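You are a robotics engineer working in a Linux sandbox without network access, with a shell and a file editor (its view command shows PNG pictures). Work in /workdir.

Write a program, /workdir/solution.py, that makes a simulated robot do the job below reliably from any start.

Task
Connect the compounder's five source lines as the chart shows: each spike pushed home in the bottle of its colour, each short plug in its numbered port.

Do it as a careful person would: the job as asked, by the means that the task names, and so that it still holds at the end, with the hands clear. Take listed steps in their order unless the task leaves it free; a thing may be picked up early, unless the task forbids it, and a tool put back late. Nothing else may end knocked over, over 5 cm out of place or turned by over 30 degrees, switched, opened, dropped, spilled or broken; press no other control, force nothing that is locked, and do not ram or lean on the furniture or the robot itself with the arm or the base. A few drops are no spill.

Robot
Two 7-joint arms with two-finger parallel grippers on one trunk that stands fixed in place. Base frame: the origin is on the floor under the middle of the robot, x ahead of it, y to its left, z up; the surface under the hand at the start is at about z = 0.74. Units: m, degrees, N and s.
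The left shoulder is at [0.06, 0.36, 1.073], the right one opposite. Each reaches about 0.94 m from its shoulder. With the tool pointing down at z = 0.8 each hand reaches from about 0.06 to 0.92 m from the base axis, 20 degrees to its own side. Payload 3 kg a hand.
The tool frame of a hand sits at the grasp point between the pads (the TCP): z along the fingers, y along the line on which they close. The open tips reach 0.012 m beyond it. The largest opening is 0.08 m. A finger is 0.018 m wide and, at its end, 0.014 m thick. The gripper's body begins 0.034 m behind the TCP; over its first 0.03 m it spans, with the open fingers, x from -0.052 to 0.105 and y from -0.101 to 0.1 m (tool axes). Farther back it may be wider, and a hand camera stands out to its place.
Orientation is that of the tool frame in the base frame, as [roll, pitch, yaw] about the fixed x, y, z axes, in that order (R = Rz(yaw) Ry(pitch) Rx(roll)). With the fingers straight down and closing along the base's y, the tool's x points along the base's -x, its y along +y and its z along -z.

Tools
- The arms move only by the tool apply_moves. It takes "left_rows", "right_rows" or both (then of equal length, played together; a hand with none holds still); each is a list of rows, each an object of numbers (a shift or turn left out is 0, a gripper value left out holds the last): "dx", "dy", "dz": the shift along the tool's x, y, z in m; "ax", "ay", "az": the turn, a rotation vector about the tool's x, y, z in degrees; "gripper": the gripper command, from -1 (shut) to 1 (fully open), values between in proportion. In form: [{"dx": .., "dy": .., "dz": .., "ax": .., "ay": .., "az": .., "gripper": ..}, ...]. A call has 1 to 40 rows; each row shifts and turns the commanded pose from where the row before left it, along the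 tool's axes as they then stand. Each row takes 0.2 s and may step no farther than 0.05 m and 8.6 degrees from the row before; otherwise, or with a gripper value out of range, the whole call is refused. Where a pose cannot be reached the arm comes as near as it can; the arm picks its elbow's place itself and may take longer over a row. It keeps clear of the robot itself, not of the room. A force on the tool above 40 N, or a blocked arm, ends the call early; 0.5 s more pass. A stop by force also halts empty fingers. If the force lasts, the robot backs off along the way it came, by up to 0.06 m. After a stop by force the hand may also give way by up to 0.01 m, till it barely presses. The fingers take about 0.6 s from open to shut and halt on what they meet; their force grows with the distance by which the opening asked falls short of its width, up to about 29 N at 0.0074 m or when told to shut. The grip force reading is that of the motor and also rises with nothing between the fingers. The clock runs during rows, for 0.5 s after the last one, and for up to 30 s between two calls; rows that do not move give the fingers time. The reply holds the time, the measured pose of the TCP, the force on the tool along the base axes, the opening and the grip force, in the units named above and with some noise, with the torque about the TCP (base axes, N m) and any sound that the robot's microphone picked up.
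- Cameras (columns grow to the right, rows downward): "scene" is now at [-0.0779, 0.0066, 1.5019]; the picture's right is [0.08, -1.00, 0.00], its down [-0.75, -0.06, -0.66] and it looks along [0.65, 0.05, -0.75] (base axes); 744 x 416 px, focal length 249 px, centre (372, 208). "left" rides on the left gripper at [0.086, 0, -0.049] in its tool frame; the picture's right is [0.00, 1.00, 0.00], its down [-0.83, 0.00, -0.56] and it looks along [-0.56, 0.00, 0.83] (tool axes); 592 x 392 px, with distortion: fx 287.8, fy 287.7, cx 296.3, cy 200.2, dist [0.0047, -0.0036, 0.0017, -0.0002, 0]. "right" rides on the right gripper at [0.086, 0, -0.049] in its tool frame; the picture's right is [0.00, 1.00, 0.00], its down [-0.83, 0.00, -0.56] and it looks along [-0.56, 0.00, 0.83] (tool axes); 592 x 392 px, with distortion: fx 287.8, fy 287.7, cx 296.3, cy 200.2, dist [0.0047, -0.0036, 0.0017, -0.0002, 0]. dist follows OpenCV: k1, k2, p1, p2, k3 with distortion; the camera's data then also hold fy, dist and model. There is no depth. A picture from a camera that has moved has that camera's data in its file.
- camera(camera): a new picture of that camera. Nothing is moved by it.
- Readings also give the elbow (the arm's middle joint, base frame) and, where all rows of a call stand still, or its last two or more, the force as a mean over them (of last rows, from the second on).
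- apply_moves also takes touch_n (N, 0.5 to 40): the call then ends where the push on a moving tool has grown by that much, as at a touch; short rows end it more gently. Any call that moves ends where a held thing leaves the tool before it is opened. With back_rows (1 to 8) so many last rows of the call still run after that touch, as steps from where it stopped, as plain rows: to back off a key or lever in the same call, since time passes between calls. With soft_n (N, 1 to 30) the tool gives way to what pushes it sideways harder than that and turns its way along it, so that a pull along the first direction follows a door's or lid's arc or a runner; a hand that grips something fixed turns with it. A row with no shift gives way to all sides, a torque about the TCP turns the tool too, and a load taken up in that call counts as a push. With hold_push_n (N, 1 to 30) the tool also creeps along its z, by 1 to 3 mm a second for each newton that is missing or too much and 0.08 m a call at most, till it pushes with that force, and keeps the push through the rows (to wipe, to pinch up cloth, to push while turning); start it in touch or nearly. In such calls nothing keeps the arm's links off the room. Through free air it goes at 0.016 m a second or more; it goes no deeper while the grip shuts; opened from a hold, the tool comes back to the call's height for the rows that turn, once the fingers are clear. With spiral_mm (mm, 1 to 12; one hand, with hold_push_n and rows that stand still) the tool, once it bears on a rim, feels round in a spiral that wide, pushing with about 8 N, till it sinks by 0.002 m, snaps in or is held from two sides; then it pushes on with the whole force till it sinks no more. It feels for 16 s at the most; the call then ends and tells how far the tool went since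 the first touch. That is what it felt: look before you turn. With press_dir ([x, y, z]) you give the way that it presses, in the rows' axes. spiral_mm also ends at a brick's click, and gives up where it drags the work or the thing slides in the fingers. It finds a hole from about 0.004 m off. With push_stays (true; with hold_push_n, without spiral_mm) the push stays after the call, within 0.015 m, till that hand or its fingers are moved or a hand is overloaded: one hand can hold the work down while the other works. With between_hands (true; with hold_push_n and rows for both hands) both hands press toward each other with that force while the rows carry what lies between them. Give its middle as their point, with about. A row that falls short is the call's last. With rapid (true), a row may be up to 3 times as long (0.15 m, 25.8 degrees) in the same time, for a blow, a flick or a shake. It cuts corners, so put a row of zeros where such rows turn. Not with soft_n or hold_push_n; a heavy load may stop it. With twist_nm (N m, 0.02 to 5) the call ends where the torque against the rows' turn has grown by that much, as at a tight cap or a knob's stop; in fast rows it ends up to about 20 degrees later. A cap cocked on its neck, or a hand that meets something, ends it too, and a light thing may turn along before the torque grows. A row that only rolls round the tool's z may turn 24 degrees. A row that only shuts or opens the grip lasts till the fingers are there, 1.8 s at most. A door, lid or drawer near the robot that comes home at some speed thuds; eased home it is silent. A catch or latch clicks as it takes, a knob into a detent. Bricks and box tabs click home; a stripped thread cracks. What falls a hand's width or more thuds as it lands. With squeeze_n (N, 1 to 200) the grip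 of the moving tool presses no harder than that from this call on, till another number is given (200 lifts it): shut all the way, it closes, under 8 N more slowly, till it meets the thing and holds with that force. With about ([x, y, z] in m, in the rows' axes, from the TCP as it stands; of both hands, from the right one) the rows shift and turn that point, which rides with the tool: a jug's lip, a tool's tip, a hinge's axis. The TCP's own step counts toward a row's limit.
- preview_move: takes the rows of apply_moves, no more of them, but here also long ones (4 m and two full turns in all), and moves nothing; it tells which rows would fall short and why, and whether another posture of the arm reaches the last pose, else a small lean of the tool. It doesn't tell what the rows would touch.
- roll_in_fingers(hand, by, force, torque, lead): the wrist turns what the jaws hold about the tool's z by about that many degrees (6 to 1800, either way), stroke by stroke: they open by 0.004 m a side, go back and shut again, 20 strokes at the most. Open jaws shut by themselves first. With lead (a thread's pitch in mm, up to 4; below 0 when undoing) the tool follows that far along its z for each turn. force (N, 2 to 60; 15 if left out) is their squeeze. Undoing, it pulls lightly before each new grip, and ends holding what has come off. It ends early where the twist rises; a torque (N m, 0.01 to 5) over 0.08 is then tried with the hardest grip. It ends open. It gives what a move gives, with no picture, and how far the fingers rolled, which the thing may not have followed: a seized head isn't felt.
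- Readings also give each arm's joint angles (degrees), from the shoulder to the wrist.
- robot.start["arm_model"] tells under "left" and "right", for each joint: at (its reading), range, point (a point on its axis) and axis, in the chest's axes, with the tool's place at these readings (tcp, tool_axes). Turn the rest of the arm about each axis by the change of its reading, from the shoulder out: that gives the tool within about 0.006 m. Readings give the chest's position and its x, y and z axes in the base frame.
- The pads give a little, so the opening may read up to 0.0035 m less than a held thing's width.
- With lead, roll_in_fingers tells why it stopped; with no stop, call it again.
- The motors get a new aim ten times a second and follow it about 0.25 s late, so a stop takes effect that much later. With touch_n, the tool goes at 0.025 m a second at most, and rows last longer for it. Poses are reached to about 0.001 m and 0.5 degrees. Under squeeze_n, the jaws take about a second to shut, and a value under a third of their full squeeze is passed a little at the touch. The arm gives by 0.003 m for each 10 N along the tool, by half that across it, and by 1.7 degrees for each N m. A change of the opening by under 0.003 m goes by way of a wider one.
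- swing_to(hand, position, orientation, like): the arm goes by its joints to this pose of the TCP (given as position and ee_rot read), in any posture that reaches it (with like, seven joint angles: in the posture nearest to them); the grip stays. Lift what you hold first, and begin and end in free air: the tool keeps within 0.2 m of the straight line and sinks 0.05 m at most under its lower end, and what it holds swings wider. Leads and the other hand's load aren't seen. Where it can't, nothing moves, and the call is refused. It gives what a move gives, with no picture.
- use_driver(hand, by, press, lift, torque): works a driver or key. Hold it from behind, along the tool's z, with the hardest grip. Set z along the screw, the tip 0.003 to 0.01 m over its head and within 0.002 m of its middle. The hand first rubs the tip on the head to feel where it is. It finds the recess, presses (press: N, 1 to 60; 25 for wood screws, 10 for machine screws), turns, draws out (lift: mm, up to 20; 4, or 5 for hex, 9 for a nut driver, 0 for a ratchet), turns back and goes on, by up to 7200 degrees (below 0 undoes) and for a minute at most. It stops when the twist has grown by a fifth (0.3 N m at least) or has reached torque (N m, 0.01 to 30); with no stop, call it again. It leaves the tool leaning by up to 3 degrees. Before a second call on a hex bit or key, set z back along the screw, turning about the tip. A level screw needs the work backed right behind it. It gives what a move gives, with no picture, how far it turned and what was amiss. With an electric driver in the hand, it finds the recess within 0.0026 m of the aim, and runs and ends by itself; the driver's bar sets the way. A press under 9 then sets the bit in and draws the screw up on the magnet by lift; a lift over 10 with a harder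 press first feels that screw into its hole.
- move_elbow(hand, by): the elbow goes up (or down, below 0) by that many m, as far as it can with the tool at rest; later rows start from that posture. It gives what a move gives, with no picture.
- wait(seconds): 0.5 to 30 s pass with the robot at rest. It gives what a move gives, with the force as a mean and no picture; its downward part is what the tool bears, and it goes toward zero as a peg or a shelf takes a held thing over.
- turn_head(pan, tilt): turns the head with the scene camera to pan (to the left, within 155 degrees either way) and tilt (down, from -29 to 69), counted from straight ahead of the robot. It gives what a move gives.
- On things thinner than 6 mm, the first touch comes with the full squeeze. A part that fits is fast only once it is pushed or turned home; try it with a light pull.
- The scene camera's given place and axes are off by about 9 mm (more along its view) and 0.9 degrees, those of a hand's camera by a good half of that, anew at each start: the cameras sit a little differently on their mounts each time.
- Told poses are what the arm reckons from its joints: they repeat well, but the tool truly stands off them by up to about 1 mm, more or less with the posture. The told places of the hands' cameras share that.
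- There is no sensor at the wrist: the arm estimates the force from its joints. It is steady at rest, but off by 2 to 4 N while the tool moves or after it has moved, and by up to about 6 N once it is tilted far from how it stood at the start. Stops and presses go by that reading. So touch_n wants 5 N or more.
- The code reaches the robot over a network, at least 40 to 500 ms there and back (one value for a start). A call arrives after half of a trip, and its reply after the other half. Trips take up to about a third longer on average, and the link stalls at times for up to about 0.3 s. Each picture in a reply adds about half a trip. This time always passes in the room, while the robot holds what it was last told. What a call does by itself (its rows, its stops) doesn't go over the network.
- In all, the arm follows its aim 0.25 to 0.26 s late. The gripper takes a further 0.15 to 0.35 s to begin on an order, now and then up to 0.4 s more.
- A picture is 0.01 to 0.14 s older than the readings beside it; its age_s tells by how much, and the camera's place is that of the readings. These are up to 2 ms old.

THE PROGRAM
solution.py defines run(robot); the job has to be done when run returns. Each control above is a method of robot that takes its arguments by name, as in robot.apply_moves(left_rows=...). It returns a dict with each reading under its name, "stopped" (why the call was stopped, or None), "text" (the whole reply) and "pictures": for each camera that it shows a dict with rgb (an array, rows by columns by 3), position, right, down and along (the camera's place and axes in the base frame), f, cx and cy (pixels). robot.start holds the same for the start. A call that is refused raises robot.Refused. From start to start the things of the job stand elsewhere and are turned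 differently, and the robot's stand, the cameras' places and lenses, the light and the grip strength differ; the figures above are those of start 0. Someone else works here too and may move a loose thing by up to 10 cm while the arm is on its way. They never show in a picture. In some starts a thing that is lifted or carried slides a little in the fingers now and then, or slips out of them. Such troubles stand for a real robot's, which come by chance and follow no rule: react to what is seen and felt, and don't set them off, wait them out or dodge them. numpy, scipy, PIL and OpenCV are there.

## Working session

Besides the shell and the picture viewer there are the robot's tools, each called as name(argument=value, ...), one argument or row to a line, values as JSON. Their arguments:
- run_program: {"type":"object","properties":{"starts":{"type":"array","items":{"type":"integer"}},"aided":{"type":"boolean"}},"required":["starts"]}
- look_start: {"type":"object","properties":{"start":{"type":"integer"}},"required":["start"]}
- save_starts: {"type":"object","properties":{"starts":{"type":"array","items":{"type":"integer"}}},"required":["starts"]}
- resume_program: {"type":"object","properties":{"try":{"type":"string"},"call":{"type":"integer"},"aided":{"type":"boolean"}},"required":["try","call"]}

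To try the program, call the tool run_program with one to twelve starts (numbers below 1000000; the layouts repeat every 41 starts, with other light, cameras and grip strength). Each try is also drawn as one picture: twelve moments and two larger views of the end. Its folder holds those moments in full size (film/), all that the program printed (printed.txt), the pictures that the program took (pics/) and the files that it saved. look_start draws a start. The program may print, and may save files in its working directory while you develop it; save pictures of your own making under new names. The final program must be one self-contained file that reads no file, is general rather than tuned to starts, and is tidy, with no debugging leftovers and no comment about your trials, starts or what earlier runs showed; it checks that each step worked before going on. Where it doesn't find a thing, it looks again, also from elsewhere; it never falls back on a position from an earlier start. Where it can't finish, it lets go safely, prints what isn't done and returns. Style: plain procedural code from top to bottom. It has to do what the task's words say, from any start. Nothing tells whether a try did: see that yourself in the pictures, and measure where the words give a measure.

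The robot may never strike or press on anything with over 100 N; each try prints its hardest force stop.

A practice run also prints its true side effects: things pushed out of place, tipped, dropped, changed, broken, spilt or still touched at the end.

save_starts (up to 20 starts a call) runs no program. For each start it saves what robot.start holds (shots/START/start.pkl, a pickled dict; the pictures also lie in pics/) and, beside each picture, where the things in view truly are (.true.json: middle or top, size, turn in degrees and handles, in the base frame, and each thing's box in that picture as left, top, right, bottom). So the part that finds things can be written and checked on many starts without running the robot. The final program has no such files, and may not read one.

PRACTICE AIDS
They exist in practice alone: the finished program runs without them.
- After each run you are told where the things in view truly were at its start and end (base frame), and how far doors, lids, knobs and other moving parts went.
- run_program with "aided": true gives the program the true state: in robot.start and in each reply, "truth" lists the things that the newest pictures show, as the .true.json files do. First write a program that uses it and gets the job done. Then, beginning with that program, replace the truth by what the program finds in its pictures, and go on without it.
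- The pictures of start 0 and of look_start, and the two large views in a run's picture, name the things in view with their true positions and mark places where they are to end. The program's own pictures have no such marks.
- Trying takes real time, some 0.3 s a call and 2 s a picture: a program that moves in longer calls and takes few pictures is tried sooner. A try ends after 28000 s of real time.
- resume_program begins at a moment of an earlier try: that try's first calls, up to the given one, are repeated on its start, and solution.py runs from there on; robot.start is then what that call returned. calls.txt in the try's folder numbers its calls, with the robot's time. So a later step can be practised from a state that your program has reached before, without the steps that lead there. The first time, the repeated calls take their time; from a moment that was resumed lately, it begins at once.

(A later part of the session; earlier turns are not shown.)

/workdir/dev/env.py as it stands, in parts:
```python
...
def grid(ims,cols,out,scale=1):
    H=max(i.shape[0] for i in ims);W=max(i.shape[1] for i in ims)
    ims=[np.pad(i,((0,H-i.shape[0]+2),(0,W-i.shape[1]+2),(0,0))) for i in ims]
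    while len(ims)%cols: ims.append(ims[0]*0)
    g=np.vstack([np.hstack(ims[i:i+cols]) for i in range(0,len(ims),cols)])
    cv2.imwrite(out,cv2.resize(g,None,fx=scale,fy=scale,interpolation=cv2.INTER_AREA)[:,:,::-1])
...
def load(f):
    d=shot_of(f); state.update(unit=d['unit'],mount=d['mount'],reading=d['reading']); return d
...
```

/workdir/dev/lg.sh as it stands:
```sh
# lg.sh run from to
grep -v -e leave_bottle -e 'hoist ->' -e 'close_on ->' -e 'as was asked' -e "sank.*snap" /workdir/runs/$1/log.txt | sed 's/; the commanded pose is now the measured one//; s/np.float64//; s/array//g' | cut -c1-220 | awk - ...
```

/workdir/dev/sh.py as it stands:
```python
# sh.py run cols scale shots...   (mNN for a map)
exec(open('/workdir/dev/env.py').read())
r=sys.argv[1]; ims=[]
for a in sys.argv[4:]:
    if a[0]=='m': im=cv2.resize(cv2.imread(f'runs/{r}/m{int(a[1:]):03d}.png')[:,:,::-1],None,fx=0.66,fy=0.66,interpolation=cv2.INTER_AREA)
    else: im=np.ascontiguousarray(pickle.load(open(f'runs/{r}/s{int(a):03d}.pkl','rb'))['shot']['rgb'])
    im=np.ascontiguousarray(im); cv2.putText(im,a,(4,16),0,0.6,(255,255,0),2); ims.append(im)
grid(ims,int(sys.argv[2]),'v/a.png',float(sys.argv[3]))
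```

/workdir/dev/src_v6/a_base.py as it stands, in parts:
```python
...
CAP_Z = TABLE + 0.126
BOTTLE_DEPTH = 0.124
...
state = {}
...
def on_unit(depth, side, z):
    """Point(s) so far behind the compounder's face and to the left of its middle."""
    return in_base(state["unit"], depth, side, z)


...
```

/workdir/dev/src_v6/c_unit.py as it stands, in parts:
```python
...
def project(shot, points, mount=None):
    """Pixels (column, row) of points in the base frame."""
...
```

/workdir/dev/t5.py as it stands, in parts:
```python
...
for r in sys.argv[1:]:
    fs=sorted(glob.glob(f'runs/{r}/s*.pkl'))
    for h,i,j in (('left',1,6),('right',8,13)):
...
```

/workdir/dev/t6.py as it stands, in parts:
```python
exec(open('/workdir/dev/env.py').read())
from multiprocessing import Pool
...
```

View /workdir/v/a.png

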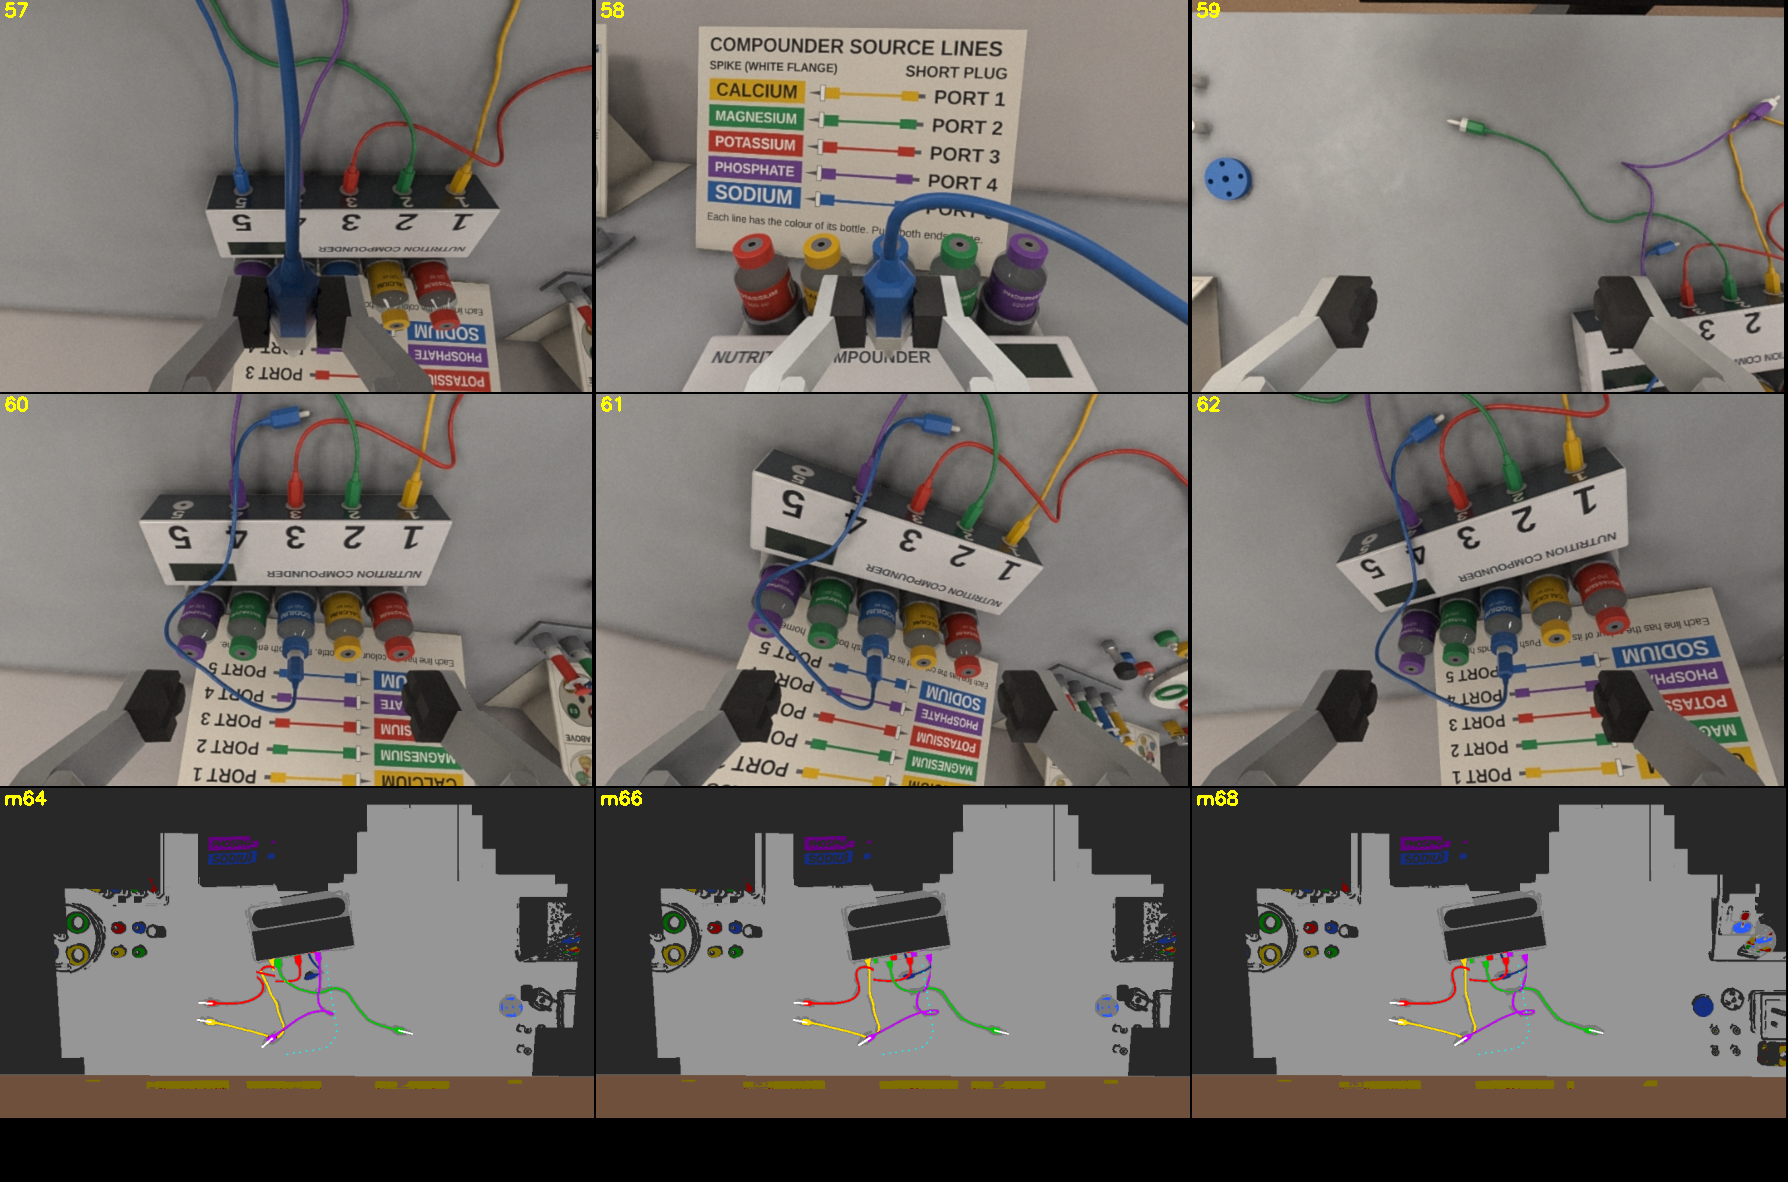

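```bash
cd /workdir; for s in 20 21 22 23 24 25 26 27 28 29 30 93; do echo "== $s"; grep -e pop -e thud -e FAIL -e 'press_afresh' runs/037_start$s/log.txt | cut -c1-170 | head -12; grep 'pushed.*spike' runs/037_start$s/log.txt; tail -1 runs/037_start$s/log.txt; done
```

```text
== 20
[527]   FAIL in shift_line Setback the fingers did not close on the purple cable [0.3731 0.012  0.7535] [ 48.5  26.9  -0.3 140.6   0.9  12.5 -27.5] 0.0
[599]    !  ['heard: pop'] [ 0.6703 -0.0155  0.9518] [-0.4, 1.1, 4.5]
[650]   FAIL in free_line Setback the blue line cannot be taken where it lies [ 0.5326 -0.651   1.0543] [-10.3  19.9 -19.1  93.7  -7.9  93.7 -28.4] 0.08
[685]   FAIL in free_line Setback the blue line cannot be taken where it lies [ 0.6525 -0.7856  1.0412] [-24.2  45.4 -17.9  55.4   6.5  88.7 -38.5] 0.08
[719]   FAIL in free_line Setback the blue line cannot be taken where it lies [ 0.5318 -0.6529  1.0542] [ -9.2  20.2 -20.6  93.6  -7.8  93.7 -28.7] 0.08
[801]   FAIL in free_line Setback the blue line cannot be taken where it lies [ 0.6376 -0.8003  1.0408] [-41.2  43.    9.5  58.1 -12.1  87.6 -32.2] 0.08
[838]   FAIL in free_line Setback the blue line cannot be taken where it lies [ 0.5123 -0.6551  1.0533] [-41.3  16.6  15.2  97.9 -16.8  93.7 -22.7] 0.08
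[950]   FAIL in free_line Setback the blue line cannot be taken where it lies [ 0.5314 -0.6532  1.0548] [-35.7  19.1  10.3  93.7 -15.7  94.9 -22.9] 0.08
[983]   FAIL in free_line Setback the blue line cannot be taken where it lies [ 0.5314 -0.6538  1.055 ] [-35.5  19.1   9.9  93.5 -15.6  95.  -22.7] 0.08
[1034]   FAIL in shift_line Setback the fingers did not close on the purple cable [ 0.3999 -0.0205  0.7536] [ 41.5  27.9   2.6 138.1  -5.5  14.3 -70.8] 0.0
[1090]   FAIL in cable_route Setback there is no free place for the purple line [ 0.415  -0.0974  0.753 ] [ 24.9  25.4   7.8 144.8 -19.4  10.6 -23.6] 0.0029
[1129]   FAIL in shift_line Setback the blue cable cannot be pinched where it lies [ 0.4339 -0.6229  0.8643] [-23.5   7.4 -11.2 145.7   3.5  27.2  52.2] 0.041
[588]    pushed blue spike [-0.0007  0.0001 -0.0002] ['heard: snap'] 5
[899]    pushed red spike [-0.0009 -0.0001  0.0008] ['heard: snap'] 6
[1238]    pushed yellow spike [-0.0008 -0.0001 -0.0006] ['heard: snap'] 5
[1336]    pushed green spike [0.0005 0.     0.0015] ['heard: snap'] 5
[1430]    pushed purple spike [-0.001   0.      0.0005] ['heard: snap'] 5
[1776]    elbow left [-14.  -3. -30. 118.  -2.  65. -14.] 1
== 21
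[600]    !  ['heard: pop'] [0.7457 0.0729 0.9518] [3.2, -0.3, 2.6]
[689]   FAIL in free_line Setback the green line cannot be taken where it lies [ 0.7387 -0.301   1.0487] [ 3.  37.5  2.6 65.  -0.4 92.7  5.3] 0.0798
[730]   FAIL in cable_route Setback there is no free place for the blue line [0.4679 0.0035 0.7539] [ 39.1  33.3   1.7 126.2  -2.7  20.5  43.3] 0.0027
[812]   FAIL in free_line Setback the green line cannot be taken where it lies [ 0.7391 -0.3004  1.0476] [ -7.7  38.8  19.6  65.1 -10.1  93.   10. ] 0.0798
[894]   FAIL in free_line Setback the green line cannot be taken where it lies [ 0.739  -0.2998  1.0486] [ 2.1 37.2  3.9 65.6 -0.8 92.1  5.9] 0.0798
[1061]   FAIL in free_line Setback the green line cannot be taken where it lies [ 0.7389 -0.3013  1.047 ] [-4.5 38.2 14.4 65.2 -7.4 92.6  8.7] 0.0798
[1326]   FAIL in free_line Setback the green line cannot be taken where it lies [ 0.7404 -0.3     1.049 ] [ 3.4 37.6  2.  64.7  0.1 92.4  5.7] 0.08
[1383]   FAIL in free_line Setback the green line cannot be taken where it lies [0.6864 0.1188 1.0497] [11.1 39.3 12.7 62.8 -0.4 97.4 22.1] 0.08
[1418]   FAIL in free_line Setback the green line cannot be taken where it lies [0.7008 0.1219 1.0525] [ 12.1  52.5  13.4  39.6  -1.1 112.   22.8] 0.08
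[1483]   FAIL in free_line Setback the green line cannot be taken where it lies [ 0.738  -0.3015  1.0476] [-2.1 37.9 10.5 65.  -4.8 92.9  7.3] 0.08
[1546]   FAIL in free_line Setback the green line cannot be taken where it lies [0.6923 0.1074 1.0512] [14.2 42.1  9.5 57.5  1.1 99.6 22.3] 0.08
[1614]   FAIL in free_line Setback the green line cannot be taken where it lies [ 0.7395 -0.3006  1.0477] [ 5.4 37.6 -1.3 65.   1.9 92.5  4.2] 0.08
[588]    pushed green spike [-0.0002  0.0001  0.0012] ['heard: snap'] 5
[979]    pushed purple spike [-0.0017  0.0006  0.0015] ['heard: snap'] 5
[1118]    pushed yellow spike [-0.0014  0.0002  0.0011] ['heard: snap'] 5
[1179]    pushed red spike [-0.0004  0.0002  0.0008] ['heard: snap'] 5
[1253]    pushed blue spike [-0.001   0.0003 -0.0003] ['heard: snap'] 5
[2149]    shot 337 right
== 22
[986]   FAIL in work_on Setback the left hand fell short of its goal [ 0.3832 -0.2681  1.0338] [ 50.   63.8  34.2  25.8 -15.8 113.9  37.3] 0.0251
[666]    pushed red spike [-0.0004  0.0001  0.0012] ['heard: snap'] 6
[752]    pushed green spike [ 0.0002 -0.0001  0.0002] ['heard: snap'] 8
[834]    pushed purple spike [-0.0009 -0.0002 -0.0012] ['heard: snap'] 8
[907]    pushed yellow spike [-0.0004 -0.0001  0.0007] ['heard: snap'] 6
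[1079]    pushed blue spike [-0.0004  0.0001  0.0018] ['heard: snap'] 6
[1130]    elbow left [-11.  -4. -33. 118.  -2.  66. -13.] 1
== 23
[488]    pushed purple spike [ 0.0005  0.0007 -0.0008] ['heard: snap'] 7
[554]    pushed red spike [0.0004 0.0017 0.0009] ['heard: snap'] 5
[613]    pushed green spike [-0.0005  0.0018  0.0013] ['heard: snap'] 5
[689]    pushed yellow spike [ 0.0006  0.0001 -0.0004] ['heard: snap'] 4
[758]    pushed blue spike [ 0.0013  0.0012 -0.0002] ['heard: snap'] 5
[788]    elbow left [-13.  -3. -31. 117.  -1.  65. -14.] 1
== 24
[570]    pushed purple spike [-0.0014  0.0003 -0.0006] ['heard: snap'] 7
[630]    pushed red spike [-0.0008 -0.0001  0.0007] ['heard: snap'] 5
[692]    pushed green spike [-0.0007  0.0006 -0.0007] ['heard: snap'] 5
[774]    pushed yellow spike [-0.001   0.001   0.0003] ['heard: snap'] 5
[835]    pushed blue spike [ 0.0014  0.0006 -0.0004] ['heard: snap'] 5
[868]    elbow left [-12.  -3. -33. 118.  -2.  65. -14.] 1
== 25
[792]    !  ['heard: pop'] [ 0.5302 -0.2245  0.8562] [0.6, 1.6, 0.0]
[637]    pushed purple spike [-0.0006  0.0006 -0.    ] ['heard: snap'] 5
[955]    pushed red spike [-0.0006  0.0006  0.0011] ['heard: snap'] 23
[1020]    pushed green spike [-0.0059  0.0008  0.0034] ['heard: snap'] 11
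[1082]    pushed yellow spike [ 0.0011  0.0004 -0.0013] ['heard: snap'] 5
[1149]    pushed blue spike [ 0.0008  0.     -0.0001] ['heard: snap'] 5
[1180]    elbow left [-13.  -4. -31. 118.  -2.  65. -14.] 1
== 26
[642]    ! row 9 (right hand): the held thing left the tool ['heard: thud'] [ 0.6949 -0.243   0.9506] [0.6, -1.8, 1.3]
[642]   FAIL in work_on Setback the right hand was stopped on its way [ 0.6949 -0.243   0.9506] [ 31.3  26.  -23.3 103.6  13.   52.9  94.6] 0.0
[697]    ! row 11 (right hand): the held thing left the tool ['heard: thud'] [ 0.7706 -0.2298  0.9869] [0.2, -0.6, 1.5]
[697]   FAIL in work_on Setback the right hand was stopped on its way [ 0.7706 -0.2298  0.9869] [ -5.9  37.6  22.   79.2 -14.4  65.6  83.6] 0.0
[738]   FAIL in free_line Setback the green line cannot be taken where it lies [ 0.7617 -0.1095  1.0323] [  3.9  48.6  28.8  54.5 -19.3  86.1  27.1] 0.0799
[780]   FAIL in free_line Setback the green line cannot be taken where it lies [ 0.7621 -0.1098  1.0321] [  4.8  47.8  26.6  55.3 -17.6  85.3  26.4] 0.0799
[819]   FAIL in free_line Setback the green line cannot be taken where it lies [ 0.7652 -0.125   1.0334] [  4.8  47.   24.1  55.7 -15.3  85.1  24.3] 0.0799
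[870]   FAIL in work_on Setback a finger came down on something beside the purple spike [0.4023 0.2793 0.7553] [ 59.9  56.6   2.5  79.   -3.2  44.5 -30.1] 0.0254
[920]   FAIL in free_line Setback the green line cannot be taken where it lies [ 0.7634 -0.1104  1.0322] [  6.2  47.6  24.1  54.8 -15.9  85.2  25.7] 0.0797
[1067]    !  ['heard: thud'] [0.449  0.0768 1.0529] [-0.6, 0.1, -1.2]
[1091]   FAIL in shift_line Setback the fingers did not close on the purple cable [0.3739 0.1438 0.7535] [ 35.9  20.7  -1.2 156.1  -0.5   3.2  95.6] 0.0
[1133]   FAIL in free_line Setback the green line cannot be taken where it lies [ 0.7631 -0.1101  1.0311] [  8.9  46.4  18.5  55.7 -11.5  84.1  23.9] 0.0797
[1002]    pushed blue spike [0.0011 0.0005 0.0025] ['heard: snap'] 9
[1211]    pushed yellow spike [ 0.001  -0.0007  0.004 ] ['heard: snap'] 11
[1282]    pushed purple spike [0.0012 0.001  0.0034] ['heard: snap'] 9
[1357]    pushed red spike [ 0.001  -0.0002  0.0024] ['heard: snap'] 7
[1902]    shot 217 left
== 27
[492]    pushed red spike [-0.0015 -0.0008 -0.0006] ['heard: snap'] 5
[563]    pushed purple spike [ 0.0004 -0.0001 -0.0008] ['heard: snap'] 5
[644]    pushed green spike [-0.0015 -0.0004  0.    ] ['heard: snap'] 5
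[741]    pushed yellow spike [ 0.0004 -0.0002  0.0001] ['heard: snap'] 7
[805]    pushed blue spike [0.0001 0.0002 0.0022] ['heard: snap'] 8
[837]    elbow left [-12.  -3. -33. 118.  -2.  66. -14.] 1
== 28
[514]    pushed purple spike [-0.0008  0.0005 -0.0002] ['heard: snap'] 5
[590]    pushed red spike [0.0006 0.0013 0.0013] ['heard: snap'] 5
[667]    pushed green spike [-0.0023  0.0008  0.0004] ['heard: snap'] 6
[729]    pushed yellow spike [-0.0005  0.      0.0001] ['heard: snap'] 6
[812]    pushed blue spike [-0.0053  0.0021  0.0029] ['heard: snap'] 16
[876]    elbow left [-12.  -4. -33. 118.  -2.  65. -14.] 1
== 29
[628]    pushed purple spike [ 0.0001 -0.0002  0.0011] ['heard: snap'] 6
[709]    pushed yellow spike [ 0.0013  0.0001 -0.0004] ['heard: snap'] 6
[781]    pushed green spike [-0.002  -0.0005  0.0022] ['heard: snap'] 6
[874]    pushed red spike [ 0.0007 -0.0003  0.0003] ['heard: snap'] 5
[943]    pushed blue spike [ 0.001  -0.0003 -0.0014] ['heard: snap'] 6
[975]    elbow right [ -8.  -4. -36. 118.  -2.  65. -14.] 1
== 30
[515]    pushed red spike [-0.0002 -0.0008 -0.0004] ['heard: snap'] 5
[590]    pushed purple spike [-0.0001 -0.0003 -0.0008] ['heard: snap'] 5
[656]    pushed green spike [-0.0011  0.     -0.0001] ['heard: snap'] 5
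[732]    pushed yellow spike [-0.0016 -0.0003  0.0006] ['heard: snap'] 5
[790]    pushed blue spike [-0.0037 -0.0004  0.0018] ['heard: snap'] 5
[820]    elbow left [-14.  -4. -31. 118.  -2.  65. -14.] 1
== 93
[585]    pushed purple spike [-0.0017  0.0013  0.0011] ['heard: snap'] 5
[652]    pushed red spike [0.0017 0.0012 0.0003] ['heard: snap'] 6
[727]    pushed yellow spike [-0.      0.0006 -0.0001] ['heard: snap'] 5
[794]    pushed blue spike [-0.0004  0.0004 -0.0003] ['heard: snap'] 5
[867]    pushed green spike [0.0001 0.0015 0.0013] ['heard: snap'] 5
[901]    elbow left [-12.  -4. -33. 118.  -2.  65. -13.] 1
```

```bash
cd /workdir; cat runs/037_start25/printed.txt; tail -30 runs/037_start25/log.txt | cut -c1-150; ls runs/037_start25/ | grep -v -e '^m' -e '^s[0-9]'; python -c "
from PIL import Image
print(Image.open('runs/037_start25/film.png').size, Image.open('runs/037_start25/film/00_0s.png').size)"; ls runs/037_start25/film runs/037_start25/pics | head -40
```

```text
[1020] leave_bottle left green
[1047]    shot 84 left
[1047] work_on yellow spike
[1054]    shot 85 left
[1054]    grasp left [ 0.3428 -0.0085] -142 0.025 
[1060]    closed 0.0158 0.754
[1066]    shot 86 left
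[1066]    housing 0.94 [0. 0.] 0.0
[1074]    shot 87 left
[1074]    depth 7.2 [] 0.0158
[1074]    pivot -1.5 []
[1082]    pushed yellow spike [ 0.0011  0.0004 -0.0013] ['heard: snap'] 5
[1082] leave_bottle left yellow
[1110]    shot 88 left
[1110] work_on blue spike
[1117]    shot 89 left
[1117]    grasp left [ 0.3335 -0.1892] -154 0.025 
[1122]    closed 0.0158 0.7548
[1129]    shot 90 left
[1129]    housing 0.90 [0. 0.] 0.0
[1129]    elbow left [ 66.  16. -34. 121.   4.  38.  38.] 3
[1140]    shot 91 left
[1140]    depth 8.2 [] 0.0158
[1140]    pivot -1.5 []
[1149]    pushed blue spike [ 0.0008  0.     -0.0001] ['heard: snap'] 5
[1149] leave_bottle left blue
[1173] check_seats
[1175]    shot 92 left
[1175]    housing 0.94 [0.  0.8] 0.0
[1180]    elbow left [-13.  -4. -31. 118.  -2.  65. -14.] 1
calls.txt
film
film.png
log.txt
pics
printed.txt
solution.py
(1280, 1000) (640, 400)
runs/037_start25/film:
00_0s.png
01_33s.png
02_74s.png
03_132s.png
04_196s.png
05_281s.png
06_395s.png
07_548s.png
08_721s.png
09_897s.png
10_1054s.png
11_1183s.png

runs/037_start25/pics:
000_left.json
000_left.png
000_right.json
000_right.png
000_scene.json
000_scene.png
004_scene.json
004_scene.png
006_left.json
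006_left.png
009_left.json
009_left.png
011_left.json
011_left.png
013_left.json
013_left.png
016_left.json
016_left.png
019_left.json
019_left.png
022_left.json
022_left.png
028_right.json
028_right.png
031_right.json
```

View /workdir/runs/037_start25/film.png

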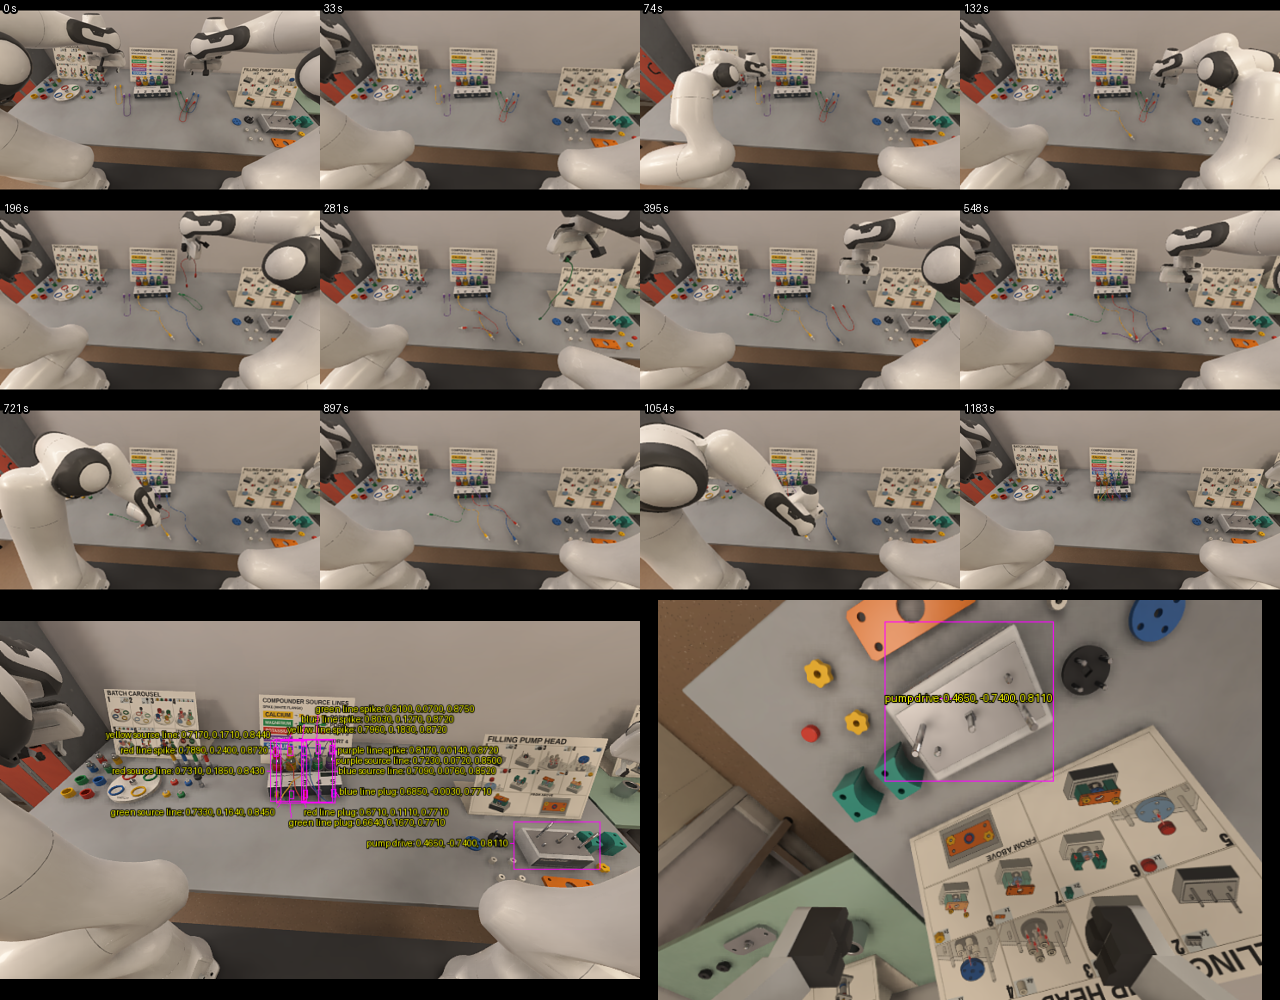

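```bash
cd /workdir; cat > dev/z1.py <<'E'
exec(open('/workdir/dev/env.py').read())
import glob
ims=[]
for r in sys.argv[1:]:
    r,_,n=r.partition(':')
    f=sorted(glob.glob(f'runs/{r}/s*.pkl'))[-1] if not n else f'runs/{r}/s{int(n):03d}.pkl'
    d=pickle.load(open(f,'rb')); shot=d['shot']; state['mount']=d['mount']; state['unit']=d['unit']
    side,z=np.meshgrid(np.arange(0.15,-0.15,-0.00025),np.arange(CAP_Z+0.05,CAP_Z-0.03,-0.00025))
    im=cv2.remap(np.asarray(shot['rgb']),project(shot,on_unit(BOTTLE_DEPTH,side,z)).astype(np.float32),None,cv2.INTER_CUBIC)
    im=np.ascontiguousarray(im); cv2.putText(im,r,(4,16),0,0.6,(255,255,0),2); ims.append(im)
grid(ims,1,'v/a.png',1.0)
E
python dev/z1.py 037_start25 037_start27 037_start29 037_start28; sh dev/lg.sh 037_start25 990 1050;  sh dev/lg.sh 037_start27 770 840; sh dev/lg.sh 037_start29 590 720
```

```text
[993]    closed 0.0158 0.7541
(82) [998]    housing 0.95 [0. 0.] 0.0
(83) [1005]    depth 8.8 [] 0.0158
[1005]    pivot -6.5 []
[1014]    ! row 3 (left hand): it sank and bears again, or is held from two sides [] [0.803  0.0694 0.8846] [-1.1, 2.3, 5.4]
[1017]    !  ['heard: snap'] [0.8059 0.0694 0.8788] [-3.5, 4.6, 29.5]
[1020]    pushed green spike [-0.0059  0.0008  0.0034] ['heard: snap'] 11
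(84) [1047] work_on yellow spike
(62) [774]    grasp left [ 0.381  -0.3268] -92 0.025 
[780]    closed 0.0157 0.755
(63) [785]    housing 0.82 [ 0.  -0.7] 0.0
(64) [793]    depth 6.0 [] 0.0157
[793]    pivot -3.0 []
[800]    ! row 3 (left hand): it sank and bears again, or is held from two sides [] [0.731  0.0176 0.8877] [2.0, -0.3, 5.3]
[804]    ! row 4 (left hand): the force on the tool passed its limit at 40 N (the readings are from a ['heard: snap'] [0.7333 0.0172 0.8852] [1.1, -0.1, 5.6]
[805]    pushed blue spike [0.0001 0.0002 0.0022] ['heard: snap'] 8
[830] check_seats
(65) [832]    housing 0.90 [0.8 0. ] 0.0
[837]    elbow left [-12.  -3. -33. 118.  -2.  66. -14.] 1
(55) [598]    grasp right [0.4611 0.2145] 130 0.025 
[605]    closed 0.0145 0.7543
(56) [611]    housing 0.86 [-0.8 -0. ] 0.0
(57) [618]    depth 6.0 [] 0.0143
[618]    pivot -0.5 []
[628]    pushed purple spike [ 0.0001 -0.0002  0.0011] ['heard: snap'] 6
(58) [675] work_on yellow spike
(59) [681]    grasp right [0.382  0.3233] 84 0.025 
[687]    closed 0.0156 0.7538
(60) [691]    housing 0.98 [0. 0.] 0.0
(61) [699]    depth 5.5 [] 0.0156
[699]    pivot -1.0 []
[709]    pushed yellow spike [ 0.0013  0.0001 -0.0004] ['heard: snap'] 6
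```

View /workdir/v/a.png

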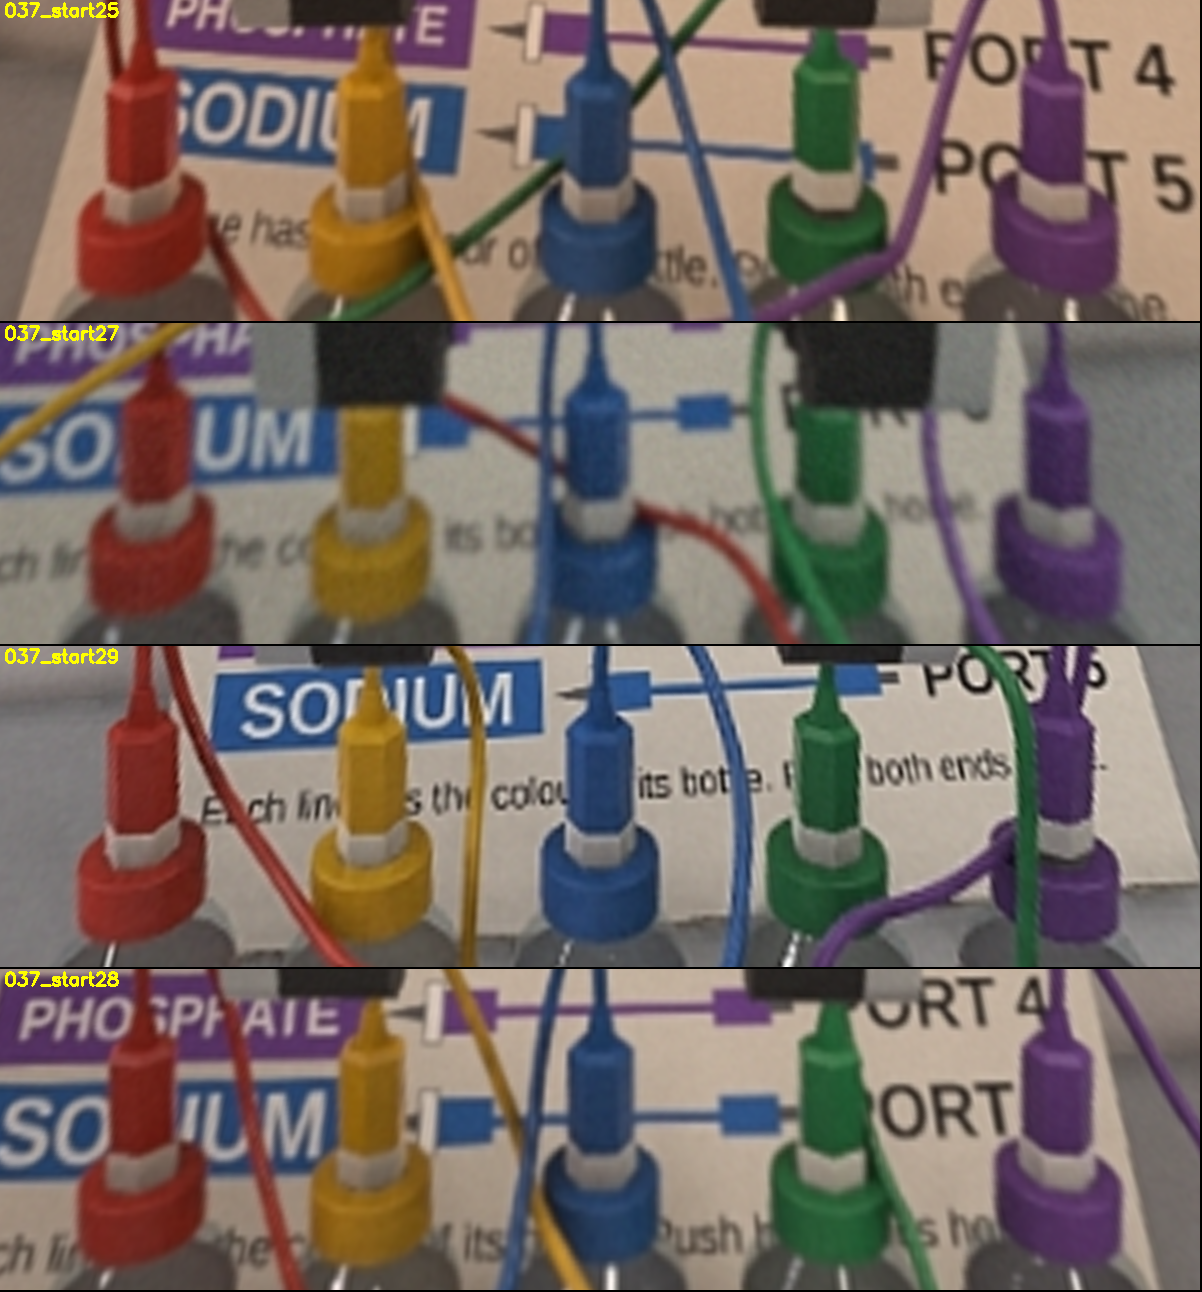

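```bash
cd /workdir; python dev/sh.py 037_start25 2 1.5 83 87 91 92; cp v/a.png v/b.png; python dev/sh.py 037_start27 2 1.5 63 64; cp v/a.png v/c.png; python dev/sh.py 037_start29 2 1.5 56 57 60 61; python -c "
import cv2,numpy as np
a=cv2.imread('v/a.png');c=cv2.imread('v/c.png');cv2.imwrite('v/a.png',np.vstack([c,a]))"
```

```text
(no output)
```

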